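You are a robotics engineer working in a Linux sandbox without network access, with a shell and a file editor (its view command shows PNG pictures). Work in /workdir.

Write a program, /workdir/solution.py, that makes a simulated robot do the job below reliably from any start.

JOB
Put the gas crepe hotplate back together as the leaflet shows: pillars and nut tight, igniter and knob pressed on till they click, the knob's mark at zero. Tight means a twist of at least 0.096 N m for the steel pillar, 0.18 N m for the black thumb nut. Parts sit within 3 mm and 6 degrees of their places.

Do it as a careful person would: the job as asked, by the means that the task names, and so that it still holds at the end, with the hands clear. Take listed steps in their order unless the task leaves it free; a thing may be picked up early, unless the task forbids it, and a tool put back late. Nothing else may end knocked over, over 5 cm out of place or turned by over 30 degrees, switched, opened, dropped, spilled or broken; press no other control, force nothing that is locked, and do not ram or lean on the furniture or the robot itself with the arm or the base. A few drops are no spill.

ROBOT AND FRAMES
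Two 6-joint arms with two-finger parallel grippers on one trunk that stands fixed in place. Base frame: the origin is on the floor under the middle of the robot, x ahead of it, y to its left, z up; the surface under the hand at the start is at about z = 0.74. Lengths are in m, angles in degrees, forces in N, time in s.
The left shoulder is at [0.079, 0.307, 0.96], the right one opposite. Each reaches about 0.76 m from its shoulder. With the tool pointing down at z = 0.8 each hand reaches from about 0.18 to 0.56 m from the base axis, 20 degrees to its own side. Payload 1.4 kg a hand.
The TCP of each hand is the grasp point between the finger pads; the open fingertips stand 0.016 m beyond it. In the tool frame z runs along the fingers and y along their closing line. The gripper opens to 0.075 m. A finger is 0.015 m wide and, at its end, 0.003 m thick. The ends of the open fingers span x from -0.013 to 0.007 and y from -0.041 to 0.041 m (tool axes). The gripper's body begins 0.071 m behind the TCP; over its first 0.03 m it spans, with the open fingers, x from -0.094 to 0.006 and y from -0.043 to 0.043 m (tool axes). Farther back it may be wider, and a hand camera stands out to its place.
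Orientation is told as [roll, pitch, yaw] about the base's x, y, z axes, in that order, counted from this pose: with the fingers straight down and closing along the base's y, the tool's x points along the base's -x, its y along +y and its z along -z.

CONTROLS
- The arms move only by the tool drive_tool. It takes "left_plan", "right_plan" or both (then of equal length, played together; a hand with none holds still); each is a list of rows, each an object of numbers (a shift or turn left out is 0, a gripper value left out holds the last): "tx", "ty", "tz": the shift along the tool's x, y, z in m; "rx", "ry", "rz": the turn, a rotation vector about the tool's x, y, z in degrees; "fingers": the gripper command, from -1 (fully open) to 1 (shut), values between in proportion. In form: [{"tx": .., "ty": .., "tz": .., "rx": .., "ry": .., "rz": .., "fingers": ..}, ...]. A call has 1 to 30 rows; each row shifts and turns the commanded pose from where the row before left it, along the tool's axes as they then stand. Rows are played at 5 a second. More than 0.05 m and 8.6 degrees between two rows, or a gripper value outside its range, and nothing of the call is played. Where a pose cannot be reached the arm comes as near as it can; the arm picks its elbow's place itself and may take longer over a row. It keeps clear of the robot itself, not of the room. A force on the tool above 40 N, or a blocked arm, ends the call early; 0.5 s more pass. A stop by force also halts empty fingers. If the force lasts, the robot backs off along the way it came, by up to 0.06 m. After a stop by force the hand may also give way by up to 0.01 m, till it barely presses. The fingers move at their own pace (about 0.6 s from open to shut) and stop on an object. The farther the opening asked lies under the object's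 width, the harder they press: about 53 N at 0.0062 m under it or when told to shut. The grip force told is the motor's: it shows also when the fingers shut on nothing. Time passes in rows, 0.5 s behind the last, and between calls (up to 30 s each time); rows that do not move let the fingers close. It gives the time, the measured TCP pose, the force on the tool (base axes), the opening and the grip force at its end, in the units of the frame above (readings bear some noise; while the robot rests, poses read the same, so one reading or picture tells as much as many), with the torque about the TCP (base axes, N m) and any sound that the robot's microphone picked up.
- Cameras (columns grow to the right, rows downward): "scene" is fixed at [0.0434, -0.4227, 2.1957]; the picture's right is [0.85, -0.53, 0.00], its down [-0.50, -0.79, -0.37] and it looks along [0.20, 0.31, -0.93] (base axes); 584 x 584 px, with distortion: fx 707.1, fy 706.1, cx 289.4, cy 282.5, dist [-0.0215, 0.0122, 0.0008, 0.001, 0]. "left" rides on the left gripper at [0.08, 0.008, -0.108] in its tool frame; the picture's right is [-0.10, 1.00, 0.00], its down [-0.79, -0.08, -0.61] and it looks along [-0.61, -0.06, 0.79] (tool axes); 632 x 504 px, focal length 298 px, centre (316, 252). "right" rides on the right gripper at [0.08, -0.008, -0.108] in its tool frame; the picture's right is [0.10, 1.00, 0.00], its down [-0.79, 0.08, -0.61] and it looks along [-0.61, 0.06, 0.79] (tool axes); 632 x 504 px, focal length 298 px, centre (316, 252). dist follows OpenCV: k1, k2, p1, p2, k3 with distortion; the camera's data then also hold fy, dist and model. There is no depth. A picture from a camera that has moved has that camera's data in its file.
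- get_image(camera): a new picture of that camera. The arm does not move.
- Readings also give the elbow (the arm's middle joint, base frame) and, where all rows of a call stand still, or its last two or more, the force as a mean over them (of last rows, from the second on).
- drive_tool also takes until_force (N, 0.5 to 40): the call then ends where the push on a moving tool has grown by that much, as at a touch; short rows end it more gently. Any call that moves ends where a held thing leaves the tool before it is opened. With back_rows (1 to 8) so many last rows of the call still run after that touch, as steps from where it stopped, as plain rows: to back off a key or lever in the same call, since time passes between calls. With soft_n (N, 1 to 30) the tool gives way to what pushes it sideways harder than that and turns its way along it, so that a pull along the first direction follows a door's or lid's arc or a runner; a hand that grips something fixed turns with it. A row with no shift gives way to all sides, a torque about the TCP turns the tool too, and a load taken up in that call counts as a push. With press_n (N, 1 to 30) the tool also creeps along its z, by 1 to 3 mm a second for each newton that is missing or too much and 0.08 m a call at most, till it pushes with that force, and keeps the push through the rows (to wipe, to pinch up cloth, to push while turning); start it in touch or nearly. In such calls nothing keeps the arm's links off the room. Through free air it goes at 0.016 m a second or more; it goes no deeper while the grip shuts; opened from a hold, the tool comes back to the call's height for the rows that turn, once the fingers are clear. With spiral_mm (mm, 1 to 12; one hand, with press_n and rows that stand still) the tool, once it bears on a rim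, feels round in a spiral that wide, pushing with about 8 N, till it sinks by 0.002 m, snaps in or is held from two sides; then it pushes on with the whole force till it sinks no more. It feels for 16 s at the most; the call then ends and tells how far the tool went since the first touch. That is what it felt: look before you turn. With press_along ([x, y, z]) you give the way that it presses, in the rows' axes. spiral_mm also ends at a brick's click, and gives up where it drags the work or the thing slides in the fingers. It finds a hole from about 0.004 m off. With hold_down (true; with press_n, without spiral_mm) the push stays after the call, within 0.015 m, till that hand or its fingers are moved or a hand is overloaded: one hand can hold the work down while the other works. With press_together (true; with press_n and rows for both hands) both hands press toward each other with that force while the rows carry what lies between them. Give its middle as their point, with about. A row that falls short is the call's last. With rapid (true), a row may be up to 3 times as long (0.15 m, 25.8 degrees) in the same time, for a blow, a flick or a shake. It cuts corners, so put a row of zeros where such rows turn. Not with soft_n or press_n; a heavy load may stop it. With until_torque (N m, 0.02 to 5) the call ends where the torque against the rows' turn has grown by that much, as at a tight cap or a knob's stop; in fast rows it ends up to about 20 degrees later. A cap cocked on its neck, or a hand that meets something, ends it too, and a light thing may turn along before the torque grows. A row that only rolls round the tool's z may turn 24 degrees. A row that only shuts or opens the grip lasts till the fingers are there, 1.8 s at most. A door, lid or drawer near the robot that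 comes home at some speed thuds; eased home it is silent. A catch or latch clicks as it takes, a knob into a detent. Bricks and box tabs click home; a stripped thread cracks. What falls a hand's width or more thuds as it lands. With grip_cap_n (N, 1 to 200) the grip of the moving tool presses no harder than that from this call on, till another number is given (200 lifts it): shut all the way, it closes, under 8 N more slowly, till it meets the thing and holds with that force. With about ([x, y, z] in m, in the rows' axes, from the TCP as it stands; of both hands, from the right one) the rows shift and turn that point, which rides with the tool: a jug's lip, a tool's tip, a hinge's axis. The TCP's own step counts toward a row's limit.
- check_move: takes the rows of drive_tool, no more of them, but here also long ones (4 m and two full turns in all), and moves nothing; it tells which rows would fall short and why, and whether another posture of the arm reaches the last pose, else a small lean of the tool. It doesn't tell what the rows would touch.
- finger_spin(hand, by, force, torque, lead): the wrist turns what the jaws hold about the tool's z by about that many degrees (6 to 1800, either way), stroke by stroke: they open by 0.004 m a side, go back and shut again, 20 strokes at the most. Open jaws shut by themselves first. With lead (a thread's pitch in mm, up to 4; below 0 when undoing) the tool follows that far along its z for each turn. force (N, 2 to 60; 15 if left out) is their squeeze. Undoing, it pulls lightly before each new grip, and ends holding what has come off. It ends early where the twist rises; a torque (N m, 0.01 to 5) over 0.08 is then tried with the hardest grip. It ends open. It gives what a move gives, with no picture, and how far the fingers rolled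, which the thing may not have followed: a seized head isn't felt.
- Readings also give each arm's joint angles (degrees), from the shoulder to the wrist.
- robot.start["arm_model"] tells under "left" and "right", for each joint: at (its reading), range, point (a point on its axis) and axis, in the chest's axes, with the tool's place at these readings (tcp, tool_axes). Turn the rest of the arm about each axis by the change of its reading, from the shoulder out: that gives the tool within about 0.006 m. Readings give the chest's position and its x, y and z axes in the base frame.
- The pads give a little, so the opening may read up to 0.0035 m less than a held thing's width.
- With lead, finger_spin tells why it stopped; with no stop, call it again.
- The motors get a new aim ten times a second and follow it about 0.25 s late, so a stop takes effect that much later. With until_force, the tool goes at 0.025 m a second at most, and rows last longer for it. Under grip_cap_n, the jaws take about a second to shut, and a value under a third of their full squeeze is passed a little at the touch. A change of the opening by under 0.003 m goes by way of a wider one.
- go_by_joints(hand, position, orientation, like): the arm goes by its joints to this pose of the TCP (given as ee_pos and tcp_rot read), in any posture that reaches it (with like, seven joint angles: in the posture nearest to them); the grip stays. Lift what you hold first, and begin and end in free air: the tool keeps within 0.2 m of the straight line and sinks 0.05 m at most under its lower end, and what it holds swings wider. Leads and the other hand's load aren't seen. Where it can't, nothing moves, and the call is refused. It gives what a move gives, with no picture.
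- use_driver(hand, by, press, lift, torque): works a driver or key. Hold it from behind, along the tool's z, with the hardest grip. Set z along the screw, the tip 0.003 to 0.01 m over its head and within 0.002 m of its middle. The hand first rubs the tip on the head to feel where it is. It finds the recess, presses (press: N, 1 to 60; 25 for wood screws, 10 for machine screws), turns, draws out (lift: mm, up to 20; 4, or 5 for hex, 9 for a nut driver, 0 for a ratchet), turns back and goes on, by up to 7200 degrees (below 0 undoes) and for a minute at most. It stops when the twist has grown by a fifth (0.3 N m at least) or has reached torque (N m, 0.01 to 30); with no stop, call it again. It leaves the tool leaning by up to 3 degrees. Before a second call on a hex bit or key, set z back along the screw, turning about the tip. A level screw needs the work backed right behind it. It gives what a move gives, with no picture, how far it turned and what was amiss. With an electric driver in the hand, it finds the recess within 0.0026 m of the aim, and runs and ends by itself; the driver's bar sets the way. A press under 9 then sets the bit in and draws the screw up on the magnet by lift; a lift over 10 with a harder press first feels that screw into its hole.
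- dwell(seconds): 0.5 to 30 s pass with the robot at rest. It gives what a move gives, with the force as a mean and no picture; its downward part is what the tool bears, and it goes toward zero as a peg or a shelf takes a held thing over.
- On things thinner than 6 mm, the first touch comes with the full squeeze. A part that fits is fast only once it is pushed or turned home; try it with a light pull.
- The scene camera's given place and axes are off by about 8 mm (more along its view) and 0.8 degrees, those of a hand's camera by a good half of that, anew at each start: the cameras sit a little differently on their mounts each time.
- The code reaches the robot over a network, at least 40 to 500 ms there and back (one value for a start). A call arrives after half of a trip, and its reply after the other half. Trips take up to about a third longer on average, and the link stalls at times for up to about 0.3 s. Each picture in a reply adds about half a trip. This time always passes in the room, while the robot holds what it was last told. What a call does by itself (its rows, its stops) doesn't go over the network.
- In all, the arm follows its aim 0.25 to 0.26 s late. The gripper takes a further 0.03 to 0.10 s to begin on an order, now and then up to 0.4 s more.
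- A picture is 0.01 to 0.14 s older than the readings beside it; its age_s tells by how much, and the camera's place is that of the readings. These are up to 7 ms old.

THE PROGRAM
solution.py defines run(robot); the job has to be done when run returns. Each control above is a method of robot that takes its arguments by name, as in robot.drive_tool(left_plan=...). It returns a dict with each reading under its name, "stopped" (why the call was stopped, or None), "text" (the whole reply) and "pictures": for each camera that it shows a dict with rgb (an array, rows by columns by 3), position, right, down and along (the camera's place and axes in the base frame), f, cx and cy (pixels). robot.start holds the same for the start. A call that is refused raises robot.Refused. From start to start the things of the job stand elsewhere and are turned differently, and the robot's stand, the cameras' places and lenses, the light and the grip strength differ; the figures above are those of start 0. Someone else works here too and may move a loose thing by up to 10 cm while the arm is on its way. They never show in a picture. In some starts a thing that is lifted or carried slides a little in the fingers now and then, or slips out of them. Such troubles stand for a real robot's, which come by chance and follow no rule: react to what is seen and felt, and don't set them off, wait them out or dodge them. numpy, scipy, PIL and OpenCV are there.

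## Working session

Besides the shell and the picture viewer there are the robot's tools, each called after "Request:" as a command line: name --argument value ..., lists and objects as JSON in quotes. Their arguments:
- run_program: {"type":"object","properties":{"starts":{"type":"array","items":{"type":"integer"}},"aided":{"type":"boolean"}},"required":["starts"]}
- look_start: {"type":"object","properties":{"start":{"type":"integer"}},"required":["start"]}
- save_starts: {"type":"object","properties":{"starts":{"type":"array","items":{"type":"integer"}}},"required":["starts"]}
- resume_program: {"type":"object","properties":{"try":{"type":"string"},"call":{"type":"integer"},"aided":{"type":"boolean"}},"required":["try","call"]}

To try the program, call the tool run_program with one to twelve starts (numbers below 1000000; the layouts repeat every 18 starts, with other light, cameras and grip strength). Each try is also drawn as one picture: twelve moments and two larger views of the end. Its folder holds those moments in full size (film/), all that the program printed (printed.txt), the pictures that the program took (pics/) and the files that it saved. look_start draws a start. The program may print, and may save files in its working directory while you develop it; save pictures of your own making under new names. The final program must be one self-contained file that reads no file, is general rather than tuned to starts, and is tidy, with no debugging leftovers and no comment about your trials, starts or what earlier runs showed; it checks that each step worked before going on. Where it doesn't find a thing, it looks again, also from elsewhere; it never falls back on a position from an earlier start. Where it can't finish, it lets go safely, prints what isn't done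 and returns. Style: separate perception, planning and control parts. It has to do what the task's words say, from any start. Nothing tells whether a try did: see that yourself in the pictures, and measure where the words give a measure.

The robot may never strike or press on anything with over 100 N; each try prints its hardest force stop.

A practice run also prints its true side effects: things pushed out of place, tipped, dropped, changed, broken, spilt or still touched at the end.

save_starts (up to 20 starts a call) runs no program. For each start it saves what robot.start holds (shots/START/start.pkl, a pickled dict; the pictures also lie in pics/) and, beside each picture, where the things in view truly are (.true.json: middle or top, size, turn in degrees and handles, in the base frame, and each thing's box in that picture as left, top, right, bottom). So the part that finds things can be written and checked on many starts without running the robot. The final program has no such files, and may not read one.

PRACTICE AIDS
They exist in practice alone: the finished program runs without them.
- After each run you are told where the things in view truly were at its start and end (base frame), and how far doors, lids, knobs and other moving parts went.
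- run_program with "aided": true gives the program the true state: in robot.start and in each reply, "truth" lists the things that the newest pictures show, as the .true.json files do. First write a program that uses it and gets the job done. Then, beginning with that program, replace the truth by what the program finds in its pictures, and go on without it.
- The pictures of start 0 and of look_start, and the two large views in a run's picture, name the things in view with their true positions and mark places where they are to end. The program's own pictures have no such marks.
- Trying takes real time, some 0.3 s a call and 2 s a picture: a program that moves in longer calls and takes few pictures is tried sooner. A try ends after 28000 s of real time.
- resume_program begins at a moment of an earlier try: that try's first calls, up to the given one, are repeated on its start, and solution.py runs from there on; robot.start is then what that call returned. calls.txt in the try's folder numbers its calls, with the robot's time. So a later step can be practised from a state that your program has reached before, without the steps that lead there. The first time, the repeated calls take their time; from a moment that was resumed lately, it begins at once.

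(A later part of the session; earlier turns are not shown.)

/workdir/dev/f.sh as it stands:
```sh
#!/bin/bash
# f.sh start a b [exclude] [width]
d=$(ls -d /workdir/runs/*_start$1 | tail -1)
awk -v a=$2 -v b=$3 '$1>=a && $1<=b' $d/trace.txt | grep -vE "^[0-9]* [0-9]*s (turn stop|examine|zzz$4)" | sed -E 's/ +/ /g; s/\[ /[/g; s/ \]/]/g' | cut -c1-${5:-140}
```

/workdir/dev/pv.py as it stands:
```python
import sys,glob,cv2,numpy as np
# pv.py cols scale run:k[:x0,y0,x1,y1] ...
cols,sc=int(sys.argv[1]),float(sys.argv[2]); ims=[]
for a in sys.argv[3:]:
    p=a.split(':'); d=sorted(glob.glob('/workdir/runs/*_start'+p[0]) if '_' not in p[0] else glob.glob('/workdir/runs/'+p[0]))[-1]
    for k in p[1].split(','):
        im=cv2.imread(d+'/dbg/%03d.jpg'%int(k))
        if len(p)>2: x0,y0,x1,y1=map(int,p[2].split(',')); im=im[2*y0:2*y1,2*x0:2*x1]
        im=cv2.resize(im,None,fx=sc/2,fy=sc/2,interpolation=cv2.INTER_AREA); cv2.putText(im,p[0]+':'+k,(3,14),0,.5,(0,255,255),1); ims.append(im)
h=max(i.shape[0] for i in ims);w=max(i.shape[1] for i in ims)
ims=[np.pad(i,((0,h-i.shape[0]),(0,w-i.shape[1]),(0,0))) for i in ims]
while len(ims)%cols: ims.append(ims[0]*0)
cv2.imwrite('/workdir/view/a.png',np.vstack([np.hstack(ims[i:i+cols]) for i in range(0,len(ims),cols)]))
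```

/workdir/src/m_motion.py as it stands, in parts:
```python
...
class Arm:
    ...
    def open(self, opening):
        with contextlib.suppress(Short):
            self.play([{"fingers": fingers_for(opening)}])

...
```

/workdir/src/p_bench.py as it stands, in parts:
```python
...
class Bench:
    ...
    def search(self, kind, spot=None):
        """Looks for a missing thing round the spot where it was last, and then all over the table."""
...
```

View /workdir/view/a.png

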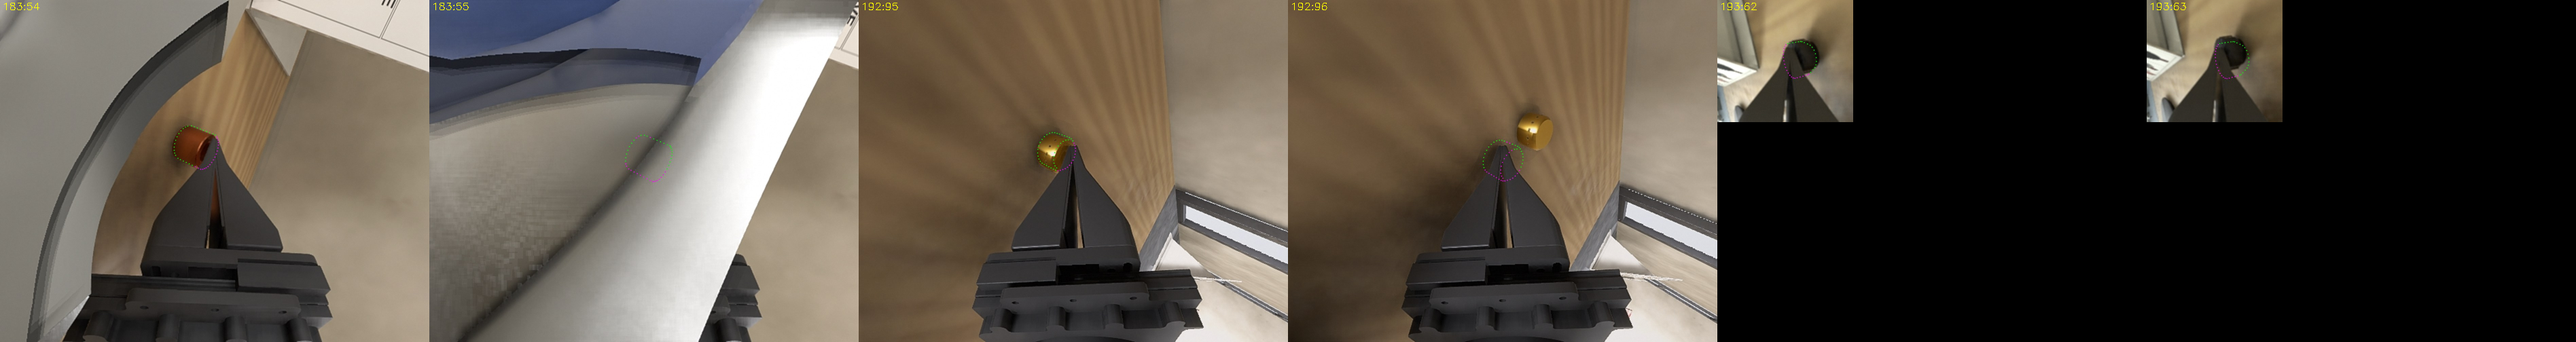

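```bash
cd /workdir/dev; ./f.sh 193 512 532 '|retake' 150 | grep -E "==|burner|watch|centre"; ./f.sh 182 835 1022 '|retake' 150 | grep -E "==|burner|watch|sight|check|!!" | cut -c1-140; grep -n "FOREARM_BEND\|^def arm_base" -A1 ../src/a_kin.py | head -12; cat > z21.py <<'EOF'
import glob,re,numpy as np
rows=[]
for run in sorted(glob.glob('/workdir/runs/02[123]_start*')):
    L=[re.sub(r' +',' ',l).replace('[ ','[') for l in open(run+'/trace.txt').read().split('\n')]; cur=None
    for l in L:
        if '== ' in l:
            cur=dict(run=run[-3:],lean=int(re.search(r'lean \d+/(\d+)',l).group(1)),dabs=0,e=None,b=None,q=None,bad='') if 'cap' in l and ' True ' in l else None
            if cur: rows.append(cur)
        if not cur: continue
        t=re.search(r'tru \[([^\]]*)\]',l)
        if ' sight ' in l and t and not cur['dabs']: cur['e']=np.array(t.group(1).split(),float)
        if ' burner ' in l and t and not cur['dabs']: cur['b']=np.array(t.group(1).split(),float)
        if ' over ' in l and cur['q'] is None: cur['q']=float(l.split('q [')[1].split()[2])
        cur['dabs']+=' dab ' in l
        if '!!' in l and cur['q']: cur['bad']='!'
rows=[r for r in rows if r['q'] and r['e'] is not None and r['b'] is not None and int(r['run'])>160]
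for lo,hi in ((0,25),(25,33),(33,40),(40,47),(47,60)):
    R=[r for r in rows if lo<=r['lean']<hi]; E=np.array([r['e']-r['b'] for r in R])
    print(lo,hi,len(R),'rel',np.median(E,0).round(1),E.std(0).round(1),'dabs',np.mean([r['dabs'] for r in R]).round(1),'bad',[r['run'] for r in R if r['bad']])
for r in rows:
    if r['lean']>=40 or r['q']<50: print(r['run'],r['lean'],r['q'],r['e'],r['b'],r['dabs'],r['bad'])
EOF
python3 z21.py
```

```text
514 1436s == brass flame cap right True cost 1.6 lean 30/30 [318.1 -48.6 742.8] 
516 1442s watch 0.75/54 [1.1 3.2 0.2 0. -0. 0.] tru [1.8 2.6 -0.9] T0 Y86 z0 #77
518 1446s watch 0.68/54 [-0.8 0.5 0.2 0.1 -0. 0.] tru [1. 3.1 -0.6] T0 Y86 z0 #78
521 1453s centre 0.61/54 [0.4 -1.2 0.8 -0. -0.1 -0.] #79
526 1464s burner 0.12/178 [0.1 -0.6 0.1 0. -0.1 -0.1] yaw 90.1 tru [0.6 -1.2 0.1] T0 Y-46 z64 #82
529 1471s burner 0.11/167 [0.2 -0.3 0.1 0. -0. -1.1] yaw 89.1 tru [0.7 -0.9 0.1] T0 Y-46 z64 #84
839 2051s !! the left arm stopped: stopped in row 1 (left hand): the held thing left the tool; the commanded pose is now the measured one 
849 2072s == brass flame cap left True cost 16.2 lean 50/50 [430.4 -44. 738.8] 
852 2083s watch 0.72/52 [-0.8 2.2 1. 0. -0.2 -0.] tru [1.9 5. 0.9] T0 Y150 z0 #97
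854 2086s watch 0.67/52 [-0.3 -0.8 0.2 -0. -0.1 -0.] tru [1.6 4.2 1.1] T0 Y150 z0 #98
861 2101s sight True drift [-0.3 -1.4 -0.6 -0.1 -0. -0.] part [-2.2 -0. 29.3 0.1 0.5 0.1] tru [5.5 -1.9 -1.3] T1 Y142 z105 
861 2101s burner 0.14/136 [-0.2 -0.3 -0.2 -0. -0. -0.] yaw 30.0 tru [0.2 -0.3 -0.2] T0 Y47 z64 #102
863 2105s sight True drift [-0.3 -1.4 -0.9 -0.1 -0. 0.] part [0.4 -0.6 15.2 -0.1 -0.1 -0.1] tru [6. -1.5 -1.4] T1 Y141 z91 
863 2105s burner 0.14/141 [-0.4 -0.6 -0.1 0. 0.2 -0.1] yaw 30.0 tru [0.1 -0.6 -0.1] T0 Y47 z64 #104
893 2176s sight False drift [-0.3 -1.4 -0.9 -0.1 -0. 0.] part [-0.4 1.6 15. 0.3 -0.2 0.3] tru [6.1 -2.2 -0.6] T2 Y142 z91 
893 2176s burner 0.18/143 [-0.7 -0.7 -0.3 -0.1 -0. 0.9] yaw 30.9 tru [-0.2 -0.6 -0.3] T0 Y47 z64 #106
925 2254s !! a brass flame cap does not go on 
944 2296s == brass flame cap left True cost 16.8 lean 50/50 [493.9 -191.3 737.1] 
946 2301s watch 0.66/47 [0.6 -6.9 2. 0.1 0. -0.] tru [-0.2 -2.9 0.2] T0 Y69 z0 #109
952 2307s watch 0.66/38 [-0.2 0.4 -0.5 0. 0. -0.] tru [-0.4 -2.5 -0.3] T0 Y69 z0 #110
959 2322s sight True drift [-1.2 0. -0.7 -0. 0.1 -0.] part [-12.5 4. 32.7 -0.2 0.8 0.1] tru [3.3 -2.9 -0.9] T3 Y101 z107 
959 2322s burner 0.19/209 [0.4 -0.2 0.2 0.1 0. -0.7] yaw 29.3 tru [0.8 -0.1 0.2] T0 Y47 z64 #114
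961 2326s sight True drift [-1. -0.6 -0.9 -0.1 0. -0.] part [-5.7 2. 16.4 0.2 -0.5 0.] tru [3.8 -2.9 -1.2] T2 Y101 z92 
961 2326s burner 0.13/183 [0.6 0.1 0.1 0. -0. -0.7] yaw 29.3 tru [1. 0.2 0.1] T0 Y47 z64 #116
1001 2418s sight True drift [-0.9 0.4 -0.7 -0.1 -0. -0.] part [-6.8 4. 15.2 0.3 0.2 -0.1] tru [3.9 -2.9 -1.4] T2 Y101 z90 
1001 2418s burner 0.13/181 [0.4 0.1 0.1 -0. 0.1 -0.4] yaw 29.7 tru [0.9 0.2 0.1] T0 Y47 z64 #118
1017 2450s check True 0.05/52 [-0.1 0.1 -2. -0. -0. -0.] tru [0.6 9.2 24.4] T90 Y25 z41 #119
1019 2453s check True 0.08/48 [-0.2 -0.1 -2.6 0. -0. -0.] tru [0.4 9.1 23.8] T90 Y25 z41 #120
1021 2456s check True 0.12/47 [-0.1 0. -1.5 0. -0. -0.] tru [0.5 9.2 24.9] T90 Y25 z41 #121
1021 2456s !! not seen 
1021 2456s !! a brass flame cap is not where it was 
14:FOREARM_BEND = math.degrees(math.atan2(FOREARM[2], FOREARM[0]))
15-WRIST_LINK = 0.074
--
124:def arm_base(hand):
125-    return np.array([0.06, 0.3 * SIDE[hand], 0.96])
--
159:    q3 = math.degrees(bend) + FOREARM_BEND
160-    return np.array([-s * swivel, q2, q3, pitch + 180 - q2 - q3, 90 + s * lean, s * roll])
--
169:    return float(min((q - JOINT_RANGE[:, 0]).min(), (JOINT_RANGE[:, 1] - q).min(), (q[2] - FOREARM_BEND - 8) / 2))
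170-
--
0 25 62 rel [ 0.1  0.  -0.4] [0.6 0.7 0.9] dabs 1.5 bad ['186', '186', '186', '186', '193', '197']
25 33 23 rel [ 0.1 -0.2 -0.5] [1.5 0.8 1. ] dabs 2.0 bad ['193', '193']
33 40 7 rel [-0.3 -0.1 -0.2] [1.1 0.7 0.5] dabs 2.7 bad []
40 47 1 rel [-0.5  0.4 -0.1] [0. 0. 0.] dabs 0.0 bad []
47 60 2 rel [ 4.4 -2.  -1.3] [1.6 1.1 0. ] dabs 18.0 bad ['182', '182']
169 20 42.6 [ 1.1 -0.3 -0.8] [ 0.1 -0.   0.1] 0 
169 10 47.2 [ 1.6 -0.6 -1.5] [ 0.3 -0.3  0.1] 0 
171 30 43.2 [1.3 0.4 0.3] [ 0.7 -0.2 -0.1] 0 
171 20 35.3 [ 0.1  0.4 -0.5] [-0.1 -0.3  0. ] 0 
171 0 45.2 [-0.3  0.1 -0.4] [ 0.  -0.3  0.1] 0 
171 0 48.3 [ 0.1 -0.1 -0.4] [ 0.2 -0.2  0. ] 0 
176 30 28.2 [ 0.1 -0.7 -0.2] [0.6 0.9 0.1] 0 
178 20 26.9 [-0.3 -0.6 -0.2] [-0.3  0.4  0.2] 0 
178 30 49.4 [-1.7 -1.2  1.1] [-0.   0.2  0.1] 0 
178 10 43.2 [ 0.3 -0.8 -1.1] [-0.2  0.4  0.1] 0 
182 50 40.3 [ 6.  -1.5 -1.4] [ 0.1 -0.6 -0.1] 24 !
182 50 22.3 [ 3.8 -2.9 -1.2] [1.  0.2 0.1] 12 !
183 30 24.4 [ 1.   0.2 -0.4] [-0.8  0.3  0.6] 0 
183 37 41.0 [ 0.4 -0.7 -0.2] [ 0.7 -0.1  0.7] 0 
183 30 48.5 [ 0.2 -0.3 -0.4] [1.1 0.8 0.9] 0 
183 20 44.1 [ 0.9 -0.1 -0.4] [ 0.7 -0.1  1.1] 0 
183 20 37.9 [0.5 1.6 1. ] [1.2 1.6 0.9] 0 
183 10 48.2 [ 0.3  0.3 -0.5] [ 0.2 -0.6  0.9] 0 
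184 20 40.5 [ 2.1 -1.4  0.9] [ 1.3 -0.6 -0. ] 0 
184 20 34.8 [ 0.3 -0.2  0.1] [0.5 0.4 0.1] 0 
184 0 46.6 [ 0.8 -0.2 -0.3] [0.6 0.4 0.2] 0 
185 30 43.2 [ 0.4 -0.5 -2.3] [1.1 0.3 0.1] 0 
186 30 40.0 [ 0.2 -0.2  0.5] [ 0.8 -0.4  0.3] 0 
188 37 16.5 [-1.6  0.7  0.3] [ 0.7 -0.4  0.2] 8 
188 44 36.7 [0.4 0.1 0.2] [ 0.9 -0.3  0.3] 0 
188 30 39.5 [-0.6 -0.3  0.1] [ 0.4 -0.7  0.3] 0 
188 30 33.5 [-0.1 -0.6  0.3] [ 0.5 -0.4  0.2] 0 
188 30 30.3 [0.8 0.2 1.1] [ 0.6 -0.5  0.3] 0 
193 30 42.6 [ 3.5 -0.4 -1.1] [ 0.7 -0.9  0.1] 0 !
193 30 39.9 [ 4.7 -0.1 -1.9] [ 0.9 -0.9  0.1] 24 !
193 30 44.1 [ 2.8  0.1 -1.5] [ 0.5 -0.7 -0.1] 17 
193 20 30.7 [ 0.3 -0.6 -1.3] [ 0.7 -0.5  0.2] 0 
193 10 29.6 [ 2.9  0.8 -1.8] [ 1.3 -0.2 -0. ] 0 
195 37 39.3 [ 1.4  0.1 -0.8] [0.6 0.2 0.1] 0 
195 37 34.6 [-0.3 -0.3  0.2] [ 0.1 -0.2  0.1] 0 
195 20 40.8 [1.8 0.2 1.9] [1.2 0.  0.3] 0 
195 10 41.9 [0.5 0.4 0.2] [0.2 0.3 0.1] 0 
196 20 44.8 [-0.5 -0.3 -1.1] [-0.  -0.4  0.1] 0 
196 20 44.3 [-0.5 -0.1  0.4] [-0.  -0.7  0.1] 0 
197 30 32.3 [ 2.7 -0.5 -1.1] [ 2.2  0.6 -0.1] 0 
197 30 38.2 [ 3.2 -1.1 -0.6] [ 2.5  0.  -0.1] 0 
197 20 13.8 [1.6 0.6 0.4] [1.1 0.1 0.4] 0 !
197 0 41.4 [ 2.1 -2.   0.1] [ 2.5 -0.5 -0.3] 0 
197 0 48.3 [ 1.7 -0.6 -0.1] [ 1.3 -0.2  0. ] 0 
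197 0 45.3 [ 0.2 -0.2 -1.2] [1.  0.  0.1] 0 
```

```bash
cd /workdir/dev; ./f.sh 182 640 840 '|retake|lower|in hand|centre|dab|  pressed|bear' 150 | grep -vE "stroke [0-9]+ False" | cut -c1-135 | tail -36; ./f.sh 193 469 513 '|retake|pic' 160 | tail -14 | cut -c1-150; cat ../runs/023_start193/calls.txt | sed -n 509,511p | cut -c1-200
```

```text
690 1600s check True 0.74/220 [0.2 -0.2 0.5 -0.1 -0.1 0.4] tru [0.6 -0.1 0.5] T0 Y33 z64 #83
690 1600s == black thumb nut right True cost 8.1 lean 44/44 [710.8 -396.4 737.1] 
694 1608s watch 0.86/40 [-2.7 1.6 1.5 -0. -0. -0.] tru [-3.5 -0.1 -0.1] T0 Y109 z0 #84
697 1614s watch 0.81/40 [0.1 0. -0.4 -0. -0. -0.] tru [-3.4 -0. -0.5] T0 Y109 z0 #85
699 1621s down [-0.8 -0.5 0.6 0. -0. -0.] q [-7.9 70.5 52.3 11.4 89.9 3.8] 
701 1622s grip 25.5 36.1 
703 1625s lifted [-1.7 1. -7.6 -0. 0.6 -0.] [-0.4, -0.5, -1.1] 
706 1633s sight True drift [-1.4 0.3 0.2 -0.2 -0.1 -0.] part [-1.7 -0.1 34.4 -0.2 0.4 0.1] tru [-0.2 -0. 0.4] T0 Y139 z116 
709 1639s sight True drift [-1.5 0.2 0.5 -0.2 -0.1 -0.] part [0.6 -0.2 19.5 0.4 0.1 0.1] tru [0.1 -0.2 0.5] T1 Y139 z101 
711 1645s over [-0.5 -0.2 14.5 -0. 0.3 0.3] q [28.9 61.3 47.6 24.6 85.9 0.3] 
717 1657s strokes right 425.0 350.0 50.0 
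719 1661s sight True [-0.8 -0. 0.4 -0.1 -0.1 0.] 
722 1666s sight True [-1.6 -0.3 0.1 0. -0.3 -0.] 
725 1676s down [-0.3 -0.6 -4.4 -0.1 0.2 0.1] q [22.6 71.5 33.3 33.5 55.6 -29.5] 
779 1909s burner 0.77/179 [0.9 0.2 0.3 -0. -0. 4.2] yaw 34.5 tru [1.4 0.3 0.3] T0 Y37 z64 #90
779 1909s == turn burner left -4.5493800979759875 1.4693877551020402 
786 1923s sight True [-1.5 -1.1 -0.6 -0.1 -0.1 0.] 
792 1929s sight True [-1. 0.1 -0.2 -0.1 -0.1 0.] 
793 1933s down [-0.3 0.9 -0.9 0.2 0.2 0.2] q [24.8 60.3 51.7 40.9 89.7 3.3] 
794 1935s grip 23.4 12.4 
795 1939s turned burner [0.2 -0.3 0. -0.1 -0.1 0.3] [2.3 4.6 0. 0. -0. -4.5] 
803 1947s burner 0.68/209 [0.5 -0.3 0.3 0. 0.1 0.1] yaw 30.1 tru [1. -0.3 0.3] T0 Y33 z64 #91
803 1947s strokes right 425.0 350.0 50.0 
806 1958s sight True [-1.3 -0.3 0.1 -0. -0.1 -0.] 
809 1964s sight True [-1.1 -0.2 0.4 0. -0.2 -0.] 
810 1968s down [-0.4 -0.3 -2.4 -0.2 0.2 0.1] q [22.7 70.9 34.1 33.2 55.8 -29.5] 
822 2017s stroke 2265 True 0 -0.05 [1.6 0.8 4.9 -0.1 -1.2 1.2] 25.6 53.0 z82 
824 2021s stroke 2265 True 0 -0.12 [2.2 3.3 5.3 0.5 -1.2 -2.2] 26.8 53.2 z82 
828 2026s check True 0.69/40 [0.6 -0.4 -0.6 0. -0. -0.] tru [1. -0.4 -0.6] T0 Y122 z82 #92
828 2026s == brass flame cap left True cost 13.7 lean 50/50 [439.7 -47.2 737.1] 
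831 2038s watch 0.74/52 [-1.1 3.2 2.2 0.1 -0.1 -0.] tru [2. 3.7 0.5] T0 Y155 z0 #93
833 2042s watch 0.65/52 [-0.4 -0.3 0.5 0. -0.2 0.] tru [1.6 3.4 0.9] T0 Y155 z0 #94
834 2046s down [-0.4 0.9 -1.5 0.2 0.2 0.1] q [51.5 51.4 92. 10.5 131.6 52.5] 
836 2047s grip 25.0 30.4 
838 2050s lifted [-0.4 2.4 -5.6 0.6 0.6 0.] [3.2, -5.2, -3.3] 
839 2051s !! the left arm stopped: stopped in row 1 (left hand): the held thing left the tool; the commanded pose is now the measured o
480 1341s watch 0.93/42 [8.2 1.2 -0.9 -0. 0. 0.] tru [10.3 -1.7 -0.9] T0 Y-23 z0 #70
483 1348s watch 0.90/38 [0.1 -0.2 1.2 -0. -0. -0.] tru [10.4 -1.9 0.3] T0 Y-23 z0 #71
485 1352s !! the right arm stopped: stopped in row 6 (right hand): the force on the tool passed its limit at 40 N (the readings are from after the sto
494 1370s body 3 3 [542.9 -92.7 743.8] 0.8988813204376067 
494 1370s == black thumb nut right False drag cost 11.5 lean 53/53 [761.9 -169.8 744.] [717.1 -201.7 744.] 
498 1389s watch 0.90/40 [-3.1 0.1 -1.6 -0. -0. 0.] tru [7.4 -1.6 -1.4] T0 Y-24 z0 #72
500 1393s watch 0.92/42 [0.3 -1. -2.1 -0.1 0.1 -0.] tru [7.7 -2.7 -3.5] T0 Y-24 z0 #73
504 1406s down [-0.2 -0.9 0.4 -0.2 0.3 -0.2] q [3.7 80.9 42.7 -0.1 74.6 80.8] 
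505 1407s drag from [0.8 -1.2 0.1 -0. 0. -0.2] [3.0, 0.6, 1.9] 
507 1414s drag to [-48.2 -35.2 -13.1 -0.5 1.8 -1.3] [-44.8 -31.9 0.] [8.6, 0.1, -1.2] 
509 1417s == black thumb nut right False cost 9.7 lean 44/44 [710.8 -205.9 740.3] [480. -460. 743.8] 
511 1430s watch 0.00/40 [-0. -0. 0. 0. -0. -0.] tru [-40.5 -36.8 -3.5] T0 Y-25 z0 #76
511 1430s !! a black thumb nut is not where it was 
511 1430s !! GIVE UP 
509 1417.2 s drive_tool
510 1429.9 s drive_tool
511 1430.2 s get_image
```

```bash
cd /workdir/dev; cat > z22.py <<'EOF'
import glob,re,numpy as np
for run in sorted(glob.glob('/workdir/runs/02[0123]_start*')):
    L=[re.sub(r' +',' ',l).replace('[ ','[') for l in open(run+'/trace.txt').read().split('\n')]; out=[];kind=''
    for l in L:
        if '== ' in l:
            kind=l.split('== ')[1]
            if 'turn burner' in l: out.append('TURN')
            if 'plate' in l: break
        y=re.search(r' Y(-?\d+)',l)
        if ' strokes ' in l and ('nut' in kind or 'turn' in kind): out.append('s%s/%d'%(l.split()[-1][:2].strip('.'),float(l.split()[4])-float(l.split()[5])))
        if y and ((' check ' in l and 'burner' in kind and 'turn' not in kind) or ' burner 0' in l):
            v=str(int(y.group(1))%60)+('c' if 'cap' in kind else '')
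            if not out or out[-1]!=v: out.append(v)
    if len(out)>1: print(run[-3:],int(run.split('start')[1])%18,' '.join(out))
EOF
python3 z22.py; ./f.sh 182 803 825 '|retake' 150 | grep stroke; python3 pv.py 3 0.7 182:91,92,102
```

```text
803 1947s strokes right 425.0 350.0 50.0 
812 1974s stroke 1950 False 0 0.21 [-0.6 0.9 -5.2 0.1 0.3 1.2] 25.9 39.0 z83 
814 1983s stroke 2025 False 0 0.21 [1.9 0.8 0.1 0.1 -0.7 0.8] 25.8 41.8 z83 
816 1992s stroke 2100 False 0 0.08 [2. 0.9 3.5 -0.1 -0.9 0.9] 25.6 52.8 z82 
818 2001s stroke 2175 False 0 0.07 [2.3 0.5 -0.1 -0.2 -0.8 1.3] 25.6 53.2 z82 
820 2011s stroke 2250 False 0 0.15 [2.4 0.7 3.5 -0.2 -0.8 1.4] 25.6 53.5 z82 
822 2017s stroke 2265 True 0 -0.05 [1.6 0.8 4.9 -0.1 -1.2 1.2] 25.6 53.0 z82 
824 2021s stroke 2265 True 0 -0.12 [2.2 3.3 5.3 0.5 -1.2 -2.2] 26.8 53.2 z82 Traceback (most recent call last):
  File "/workdir/dev/z22.py", line 3, in <module>
    L=[re.sub(r' +',' ',l).replace('[ ','[') for l in open(run+'/trace.txt').read().split('\n')]; out=[];kind=''
                                                      ~~~~^^^^^^^^^^^^^^^^^^
FileNotFoundError: [Errno 2] No such file or directory: '/workdir/runs/020_start125/trace.txt'
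```

View /workdir/view/a.png

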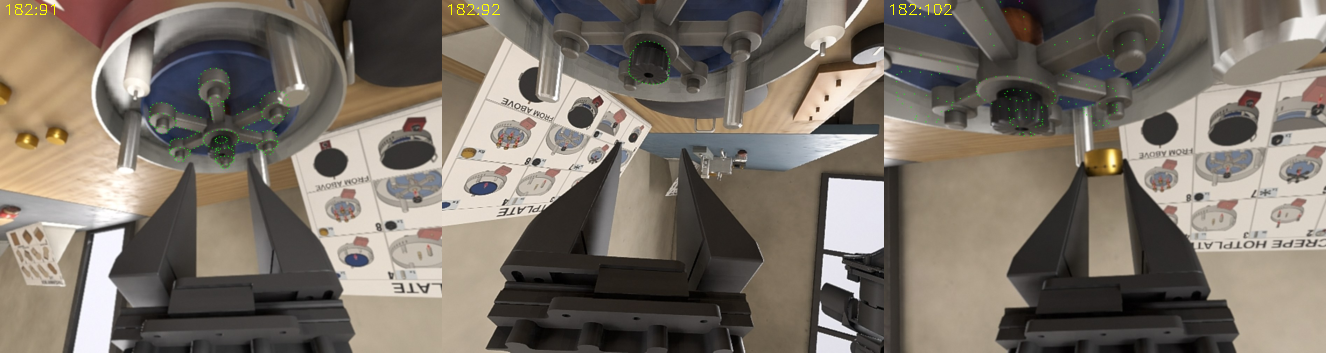

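```bash
cd /workdir/dev; sed -i "s/02\[0123\]_start/02[123]_start/" z22.py; python3 z22.py
```

```text
127 1 20 30
128 2 23 s54/90
131 5 29 s0/200
132 6 27 s0/200
133 7 8 57 s9/180
135 9 30 s9/200
140 14 28 s9/200
141 15 33 s44/115
144 0 28 s0/200
169 7 30 s0/200 30 s0/200 30c
171 9 30 s19/165 30 s19/165 30c
176 14 28 s9/200 28 s9/200 28c
178 16 32 s19/165 32 s19/165 32c
181 1 30 s0/200 30 s0/200 30c
182 2 33 s50/75 37 TURN 33 s50/75 47c
183 3 30 s29/100 30 s29/100 30c
184 4 30 s19/155 s19/155 30 s19/155 30c
185 5 29 s0/200 29 s0/200 29c
186 6 27 s0/200 27 s0/200 27c
188 8 30 s37/85 30 s37/85 30c
192 12 29 s0/200 29 s0/200 29c
193 13 32 14c 18c 21c 23c 26c 31c 27c 29c
195 15 33 s37/95 s37/90 33 s37/90 34c
196 16 31 s19/165 31 s19/165 31c
197 17 34 s19/55 34 s19/55 33c
```

```bash
cd /workdir/dev; ./f.sh 185 1255 1440 '|retake|centre|  pressed|dab|lifted|bear' 140 | cut -c1-140 | head -24; grep -c retake ../runs/023_start*/trace.txt | sed 's/.*start//; s/.trace.txt//' | tr '\n' ' '; ./f.sh 185 770 800 '' 140 | grep retake | head -6;  ./f.sh 192 0 800 '' 140 | grep retake | sed -n '3,5p;30,32p'; ./f.sh 182 350 380 '' 140 | grep retake | head -4
```

```text
1270 3020s in hand 0.33|0.42/9 [-0.1 0. -0. 0. 0.3 -0.] #177
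1270 3020s sight False drift [0. 0. 0. 0. 0. 0.] part [0.4 0.3 23.5 0.1 0.1 -0.1] 
1273 3032s over [-0.3 0. 17.3 0.1 0.1 -0.1] q [68.2 52.8 61.7 64.8 79.2 -101.9] 
1274 3034s lower 8.3 [0.3 0.6 11.8 0.2 0. -0.2] 
1275 3036s lower 2.8 [0.1 2.1 11.7 0.4 -0.2 -0.1] 
1301 3107s !! a gas knob does not go on 
1304 3119s in hand 0.53|0.55/37 [0.1 0.1 -0.1 -0.1 0.2 -0.] #178
1306 3123s in hand 0.51|0.54/37 [-0. 0. -0.1 -0.1 -0.1 -0.] #179
1309 3133s over [0.1 -0.6 2.7 0.1 -0.1 -0.2] q [21. 49.4 82.5 36.1 95.4 29.9] 
1310 3135s lower -6.3 [2.3 0.1 -1.6 0.2 -0.3 -0.2] 
1322 3163s body 3 4 [400.1 131.6 739.8] -1.1462338752231744 
1322 3163s == gas knob right True cost 3.8 lean 10/10 [480. -140. 739.6] 
1324 3171s watch 0.51/57 [-1. 0.5 -0.5 0. -0. 0.] #180
1326 3175s watch 0.43/57 [0.1 -0.6 -0.1 -0.1 0. -0.] #181
1327 3180s down [0.7 -0.5 0.6 -0.1 -0.1 -0.1] q [21.1 50.6 81.1 37.1 95.5 29.9] 
1329 3182s grip 34.2 34.3 
1330 3182s in hand 0.48|0.53/36 [1.1 0.3 -0.3 -0. 0.5 -0.] #183
1334 3197s in hand 0.31|0.37/25 [-0.1 0. -0.2 0. 0.4 -0.1] #184
1334 3197s sight False drift [0. 0. 0. 0. 0. 0.] part [-0.5 -0.4 35.4 -0.1 0.3 0.1] 
1336 3202s in hand 0.32|0.47/14 [-0.1 -0. -0.2 0. 0.4 -0.] #185
1336 3202s sight False drift [0. 0. 0. 0. 0. 0.] part [0.9 1. 23.2 0.3 -0.3 -0.3] 
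1336 3202s !! a gas knob is not seen in the fingers 
1339 3216s in hand 0.51|0.54/36 [0.3 0. -0.2 -0.1 -0.1 -0.] #186
1342 3224s in hand 0.53|0.55/37 [0.1 0. -0.2 -0.1 -0.2 -0.] #187
181:7 182:36 183:7 184:43 185:270 186:2 188:4 192:54 193:19 195:6 196:14 197:5 782 2022s retake [1.1 -0.2 -1.7] [0.1 0.3 -0.2 -0.1 0.1 0.1] 
784 2024s retake [1.1 -0.2 -1.6] [0.1 0.3 -0.2 -0.1 0.1 0.1] 
786 2026s retake [1.1 -0.1 -1.6] [0.1 0.4 -0.3 -0. 0.1 0.1] 
788 2030s retake [1.8 -0.8 -2.2] [0.2 0.5 -0.4 0. 0.1 0.1] 
790 2032s retake [1.5 -0.4 -1.6] [0.1 0.4 -0.3 -0. 0. 0.1] 
792 2034s retake [1.5 -0.4 -1.7] [0.1 0.4 -0.3 -0.1 0. 0.1] 
52 83s retake [0.9 -1.2 0.4] [-0.2 -0.4 0.7 -0.3 -0. -0.2] 
54 87s retake [-1.3 -0.8 0.7] [0.1 -0.4 0.5 -0.1 -0. 0.] 
56 88s retake [-1.3 -0.8 0.7] [0.1 -0.4 0.5 -0.1 -0. 0.] 
146 228s retake [0.4 2.6 0.4] [0.5 -0.1 -0. 0.1 -0.1 0.4] 
148 229s retake [0.4 2.7 0.4] [0.5 -0.1 -0. 0.1 -0.1 0.4] 
150 231s retake [-0.8 2.4 0.8] [0.3 -0.2 0.2 -0. -0.2 0.3] 
355 836s retake [-0.7 0.3 0.3] [-0. -0.5 0.9 -0.5 0.1 0.1] 
357 837s retake [-0.7 0.3 0.3] [-0. -0.5 0.9 -0.5 0.1 0.1] 
359 838s retake [-0.7 0.3 0.3] [-0. -0.5 0.9 -0.5 0.1 0.1] 
361 842s retake [-0.9 0.3 0.3] [-0. -0.8 1.4 -0.8 0.1 0.1] 
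```

```bash
cd /workdir/dev; ./f.sh 197 95 312 '|retake|  pressed|dab|lifted|bear|stroke|examine|fallen|ends|lower|in hand' 140 | cut -c1-140 | head -44; ./f.sh 196 412 456 '|retake|  pressed|dab|lifted|bear|stroke|lower' 140 | cut -c1-130 | tail -12
```

```text
97 240s == steel pillar right True cost 3.8 lean 37/37 [400. 20. 742.7] 
101 252s watch 0.76/56 [-0.2 0.8 0.7 -0.1 0. -0.] tru [0.3 2. 0.7] T0 Y108 z0 #7
103 255s watch 0.72/45 [0.6 0.2 0.6 0.1 -0. -0.] tru [0.9 2.1 1.3] T0 Y108 z0 #8
104 259s down [0.1 -0.4 0.9 -0.1 0. -0.] q [34.5 54.1 68.7 58. 51. -101.9] 
105 259s centre 0.55/32 [-1.1 0.9 -1.6 -0.1 -0. -0.] #9
107 262s grip 17.3 37.3 
110 266s !! the right arm stopped: stopped in row 8 (right hand): the held thing left the tool; the commanded pose is now the measured one 
120 286s search steel pillar 3 [329. 10.4 750.7] 91.49034373872799 tru [2.4 2.5 -1.8] T90 Y93 z-2 
128 299s == steel pillar left False cost 6.6 lean 0/0 [363. 321.7 754.7] [440. 60. 742.7] 
130 309s watch 0.69/67 [0.4 -0.2 0.1 0.1 -0. 0.] tru [2.9 1.5 0.1] T0 Y-89 z12 #15
132 312s watch 0.75/69 [-0.3 0.6 -0.5 0. -0. 0.] tru [2.6 2. -0.5] T0 Y-89 z12 #16
133 315s down [0.4 0.3 0.3 0.1 -0. 0.] q [-3.4 26.5 112.4 39.5 91.2 -3.2] 
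134 315s centre 0.71/69 [0.3 -0. -0.4 -0.1 -0.1 0.] #17
135 318s grip 17.1 32.9 
142 330s over [-0.3 -0.7 3.8 -0.1 -0. -0.] q [30. 56.4 61.1 60.8 90.5 30.2] 
147 338s == steel pillar right True cost 4.1 lean 37/37 [440. 60. 742.7] 
150 349s watch 0.56/71 [1.1 -0.9 1. -0. 0.2 0.] tru [1.6 2.2 1.] T0 Y-89 z0 #21
153 354s watch 0.69/69 [0.9 -0.3 -0. -0. -0.1 -0.] tru [2.5 1.9 1.] T0 Y-89 z0 #22
154 358s down [0.5 0.2 1. 0.1 -0.3 -0.2] q [44.6 40.6 97.7 0.6 90.8 -0.6] 
155 358s centre 0.58/67 [-0.7 1. -0.7 -0. 0.1 0.] #23
156 360s grip 17.0 34.0 
160 367s sight True drift [-2.3 -0.4 -0.6 -0. 0.1 0.] part [-6.7 -2.8 28.7 -0.9 1.5 -0.1] tru [-0.4 0. 0.7] T0 Y-90 z68 
163 373s sight True drift [-2.2 -0.5 -0.7 -0.1 0.2 0.] part [-1.2 -0.9 15. -0.4 0.5 0.] tru [0.5 -0.4 1.] T1 Y-90 z54 
166 381s over [-0.5 2. 13.4 0.1 -0. 0.1] q [18. 61.6 45.7 32.9 73.2 -24.3] 
175 397s sight True [-2.9 -0. -1.4 -0.1 0. -0.] 
177 400s sight True [-4.3 -1.3 -1.2 0.2 0.4 0.1] 
180 409s down [-3.6 -0.1 -6.8 -0.3 0.7 0.2] q [11.9 70.9 35.5 40.1 46.5 -53.9] 
180 409s !! the fingers do not get round a steel pillar 
189 423s body 3 3 [546.5 -85.8 742.8] 2.390259391857853 
191 428s sight True [-3.7 -0.7 -1.3 -0.1 0. 0.] 
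196 435s sight True [-3.8 -0.8 -1.2 -0.1 -0. 0.] 
199 444s down [-0.6 -0.8 -1. -0.1 0.1 0.1] q [16.6 69.4 32.8 42.6 67.4 -34.6] 
288 615s !! a steel pillar is not where it was 
297 629s body 3 3 [546.1 -84.7 742.7] 2.8834546899556983 
298 629s check True 0.63/24 [-0.1 -0.2 -0.2 0.1 -0. -0.] tru [0.3 -1.2 -0.] T0 Y-46 z41 #27
300 635s sight True [-1.3 0.5 0.6 -0.1 -0.2 0.] 
303 641s sight True [-2.9 0.1 0.3 -0.1 -0.1 0.] 
304 645s down [0.4 0.8 0.1 0. -0.2 -0.2] q [16.9 69.2 33.3 42. 67.3 -34.7] 
311 658s !! a steel pillar is not where it was 
311 658s !! GIVE UP 
437 1042s == black thumb nut left True cost 0.3 lean 10/10 [360. 60. 740.2] 
440 1052s watch 0.85/40 [-0.1 1.5 -0. -0. 0. 0.] tru [-0. 1. -0.] T0 Y-76 z0 #66
442 1055s watch 0.92/40 [-0.3 -0.3 -0.1 -0. 0. -0.] tru [-0.3 0.7 -0.2] T0 Y-76 z0 #67
445 1064s down [-0.1 -0.6 0.4 -0.2 -0.1 -0.1] q [36.1 55.1 75.8 58.6 86.8 15.5] 
446 1064s centre 0.85/40 [-0.1 0.5 0.1 0. 0. 0.] #68
447 1066s grip 26.8 32.7 
448 1066s in hand 0.78|0.78/20 [-1.4 -0.1 -0.2 -0. 0.6 -0.] #69
452 1075s in hand 0.30|0.45/20 [-0. -0. -0. -0. 0.1 0.] #70
452 1075s sight True drift [-0.3 -0.1 -0.2 0. 0.1 -0.2] part [1.2 -0.2 37.8 -0.1 -0. -0.1] tru [-0.3 -0.5 0.8] T1 Y35 z119 
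454 1078s in hand 0.25|0.37/20 [-0.1 -0.1 -0.1 -0. 0.1 0.] #71
454 1078s sight True drift [-0.1 -0.5 -0.1 0. 0.1 -0.2] part [0.2 0.2 21.3 0.2 -0. -0.1] tru [-0.3 -0.1 0.3] T1 Y35 z102 
454 1078s !! a black thumb nut is not seen in the fingers 
```

```bash
cd /workdir; ls; wc -l src/*; ls dev | head -100; free -m; ls -d runs/* 2>/dev/null | tail -3; ls
```

```text
dev
pics
runs
shots
solution.py
src
start0
view
   209 src/a_kin.py
   250 src/b_vision.py
   122 src/c_shapes.py
   203 src/d_calib.py
   231 src/e_parts.py
   358 src/f_find.py
    70 src/g_track.py
     9 src/head.py
   184 src/k_space.py
   307 src/l_plan.py
   183 src/m_motion.py
   263 src/p_bench.py
   435 src/q_hand.py
   203 src/r_job.py
  3027 total
build.py
common.py
d1.py
d2.py
d3.py
d4.py
data.py
e1.py
e2.py
e3.py
e4.py
e40.py
e5.py
e6.py
ed.py
ex1.py
ex2.py
ex3.py
exA.py
exB.py
exC.py
exD.py
exE.py
exF.py
exlib.py
f.sh
fake.py
fing.py
fing2.py
fit1.py
g1.pkl
g1.py
g2.py
g3.pkl
g3.py
g4.py
g5.py
g6.py
geo0.py
geo1.py
geo2.py
geo3.py
geo4.py
geo5.py
geo6.py
geo7.py
geo8.py
geo9.py
k1.py
k2.py
kin.py
kin0.py
lay.py
layouts.py
lg.py
load.py
mode.py
names.py
notes.py
p1.py
p10.py
p11.py
p12.py
p13.py
p14.py
p15.py
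p16.py
p17.py
p18.py
p19.py
p2.py
p20.py
p3.py
p4.py
p5.py
p6.py
p7.py
p8.py
p9.py
pnp0.py
pnp1.py
prep.py
pv.py
q1.py
q2.py
q3.py
q4.py
r1.py
r2.py
r3.py
rec.py
replay.py
s1.py
t1.py
t2.py
t3.py
t4.py
t5.py
t6.py
t7.py
               total        used        free      shared  buff/cache   available
Mem:            3984         337        3609          13         264        3647
Swap:              0           0           0
runs/023_start195
runs/023_start196
runs/023_start197
dev
pics
runs
shots
solution.py
src
start0
view
```

```bash
cd /workdir; cat src/r_job.py
```

```text
# ======================================================================================
# The job, step by step as the leaflet lists it
# ======================================================================================

ATTEMPTS, NUT_PAUSE = 6, 1800

# For parts that have play on their seats: how far off (mm, degrees of tilt, degrees of turn) they may be left.
LEEWAY = {BURNER: (9.0, 9.0, 3.5), PLATE: (2.3, 1.3, 4.5), KNOB: (9.0, 9.0, 4.5)}


class Askew(Setback):
    """A part was seen to sit badly; it only has to be set anew."""


class Job:
    def __init__(self, robot):
        self.bench = Bench(robot)
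        self.hands, self.part, self.body_slid = Hands(self.bench), None, False

    def choose_leg(self, kind, seat):
        """The next leg of the loose part that is easiest to bring to this seat."""
        bench, body = self.bench, self.bench.calibration.body
        for _ in range(2):
            loose = [thing for thing in bench.things if thing.kind is kind and thing.seat is None]
            for thing in sorted(loose, key=lambda thing: (thing.setbacks, thing.pose.tilt > 45, length(thing.middle - body.p))):
                leg = Route(bench.linkages, thing, body @ seat, bench.space, bench.border).first_leg()
                if leg:
                    return leg
            bench.things = [thing for thing in bench.things if thing not in loose]
            bench.search(kind, loose[0].middle if loose else None)
        raise Setback(f"no {kind.name} is within reach")

    def carry(self, kind, seat):
        """Takes a loose part to this seat, or to a stop on its way there."""
        hands, leg = self.hands, self.choose_leg(kind, seat)
        thing = self.part = leg.thing
        dbg("==", kind.name, leg.hand, leg.final, "drag" * leg.hold.drags, "cost %.1f" % leg.cost, "lean %.0f/%.0f" % tuple(angle_between(leg.hold.at(p, leg.yaw).R[:, 2], -UP) for p in (thing.pose, leg.goal)), thing.pose.p * 1000, "" if leg.final else leg.goal.p * 1000)  #DBG
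        if leg.hold.drags:
            hands.drag(leg)
            return
        hands.pick(leg)
        goal = hands.place(leg.goal, leg.final)
        if leg.final and kind in (IGNITER, KNOB):
            hands.click(goal)
        hands.release()
        thing.pose, thing.seat = (goal, seat) if leg.final else (goal, None)
        self.bench.calibration.bare &= not (leg.final and kind is SHIELD)

    def approve(self, thing):
        """Takes a part as fast if it is seen to sit well; else it is to be set anew."""
        seen = self.hands.check(thing)
        shift, tilt, turn = LEEWAY.get(thing.kind, (5.0, math.inf, math.inf))
        off = seen.minus(thing.pose)
        thing.fast = length(off[:3]) < shift and length(off[3:5]) < tilt and abs(off[5]) < turn
        if not thing.fast:
            thing.pose, thing.seat = seen, None
            raise Askew(f"the {thing.kind.name} sits askew")
        if thing.kind in LEEWAY:
            thing.pose = seen if thing.kind is PLATE else Pose(thing.pose.p, rot_z(seen.yaw))

    def fasten(self, thing):
        """Screws a part tight; if it is then seen to stand proud of its seat, it is screwed on."""
        if thing.kind is NUT:
            if thing.screwed < NUT_PAUSE:
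                self.hands.screw(thing, NUT_PAUSE)
            self.straighten_burner()
        for _ in range(2):
            self.hands.screw(thing)
            thing.pose = self.bench.calibration.body @ thing.seat
            proud = self.hands.check(thing).minus(thing.pose)[2]
            if proud < 2.3:
                break
            thing.screwed = max(0.0, THREADS[thing.kind][0] - 360 * proud)
        else:
            print(f"A {thing.kind.name} will not turn further, but seems to stand {proud:.0f} mm proud.")
        thing.fast = True

    def clear_hand(self):
        """Gets the hand clear after a setback; what it holds is put down on the table."""
        bench, hands = self.bench, self.hands
        arm, grasp = bench.arm, hands.grasp
        if grasp and grasp.firm and grasp.thing.seat is None:
            grasp.bear(0.0)
            space = bench.space.without(grasp.thing)
            goal = plan_put_down(arm.linkage, grasp.thing.kind, grasp.in_tool, grasp.hold.opening, space, bench.border) or grasp.origin
            hands.place(goal, False)
            hands.release()
            grasp.thing.pose = goal
        elif grasp:
            hands.release()
        else:
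            hands.let_go(arm, arm.opening + 0.012 * arm.squeezing)

    def recover(self, trouble):
        """Clears the hand, and looks for the part that has gone astray or else at the body."""
        bench, hands, grasp = self.bench, self.hands, self.hands.grasp
        if bench.busy is None or not bench.things or isinstance(trouble, Askew):
            return
        lost = grasp.thing if grasp and not grasp.firm else getattr(trouble, "thing", None)
        if hands.focus and (grasp or not lost):
            bench.shunned.append(hands.focus)
        if self.part:
            self.part.setbacks += 1
        hands.focus = None
        self.clear_hand()
        if lost not in bench.things or lost.seat is not None:
            bench.locate_body(bench.busy)
        if lost in bench.things and lost.seat is not None:
            hands.check(lost)
        elif lost in bench.things:
            bench.things.remove(lost)
            bench.search(lost.kind, lost.middle).setbacks = lost.setbacks - 1

    def straighten_burner(self):
        """The burner creeps round as the nut is turned; before that is tight, it is turned back."""
        bench, burner = self.bench, self.bench.seated(BURNER)
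        if burner is None: return  #DBG
        for _ in range(3):
            view = bench.arm.picture()
            bench.sight(bench.arm, view)
            turn = (bench.calibration.body.yaw + burner.seat.yaw - self.hands.see_burner(view, 9.0).yaw + 30) % 60 - 30
            leg = abs(turn) > 2.5 and plan_burner_turn(bench.linkages, burner, turn, bench.space)
            if not leg:
                return
            dbg("== turn burner", leg.hand, turn, leg.cost)  #DBG
            self.hands.turn_burner(leg)
            burner.pose = burner.pose @ Pose(R=rot_z(turn))

    def mount(self, kind, seat):
        """Brings a part of this kind to its seat and fastens it."""
        bench = self.bench
        for _ in range(5):
            if not any(thing.seat is seat for thing in bench.things):
                self.carry(kind, seat)
        thing = next((thing for thing in bench.things if thing.seat is seat), None)
        if thing is None:
            raise Setback(f"a {kind.name} does not get to its seat")
        if kind in THREADS:
            self.fasten(thing)
        else:
            self.approve(thing)

    def draw_body_near(self):
        """Slides the body a little nearer if a stud is too far off to screw a pillar on."""
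        leg = plan_body_shift(self.bench.linkages, self.bench.calibration.body, self.bench.space)
        if leg and not self.body_slid:
            dbg("== body", leg.hand, leg.cost, (leg.goal.p - leg.thing.pose.p) * 1000)  #DBG
            self.hands.slide_body(leg)
            self.body_slid = True
            self.bench.locate_body(leg.hand, 3, 3)

    def insist(self, step, *details):
        """Does a step; after a setback it clears up and tries anew."""
        trouble, self.bench.body_checked = None, False
        for _ in range(ATTEMPTS):
            try:
                if trouble:
                    self.recover(trouble)
                return step(*details)
            except Setback as setback:
                dbg("!!", setback)  #DBG
                if _ >= 3: break  #DBG
                trouble = setback
            except Exception:  #DBG
                import traceback; dbg("!! BUG", traceback.format_exc()); break  #DBG
        dbg("!! GIVE UP"); DBG.failed.append(details and details[0].name)  #DBG
        if len(DBG.failed) >= 2 or self.bench.robot.t > DBG.limit: raise Setback("dev stop")  #DBG
        try: self.clear_hand()  #DBG
        except Exception as e: dbg("!! recover", repr(e))  #DBG
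        return  #DBG
        raise trouble

    def work(self):
        self.insist(self.bench.survey)
        dev_plan(self)  #DBG
        self.insist(self.draw_body_near)
        for kind, seats in SEATS.items():
            if kind in DBG.skip: continue  #DBG
            for seat in seats:
                if self.bench.robot.t > DBG.limit: raise Setback("dev time")  #DBG
                self.insist(self.mount, kind, seat)
        self.bench.park(self.bench.busy)

    def give_up(self, trouble):
        """Lets go safely and tells what is left to do."""
        for step in (self.clear_hand, lambda: self.bench.park(self.bench.busy)):
            try:
                if self.bench.busy:
                    step()
            except Setback as setback:
                print(f"While clearing up: {setback}.")
        done = [thing.kind for thing in self.bench.things if thing.seat is not None and thing.fast]
        left = [f"{len(seats) - done.count(kind)} x {kind.name}" for kind, seats in SEATS.items() if done.count(kind) < len(seats)]
        print(f"Not finished, because {trouble}. Still to be fitted: {', '.join(left) or 'nothing'}.")


def run(robot):
    job = Job(robot)
    try:
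        job.work()
        print("The hotplate is put together.")
    except Setback as trouble:
        job.give_up(trouble)
```

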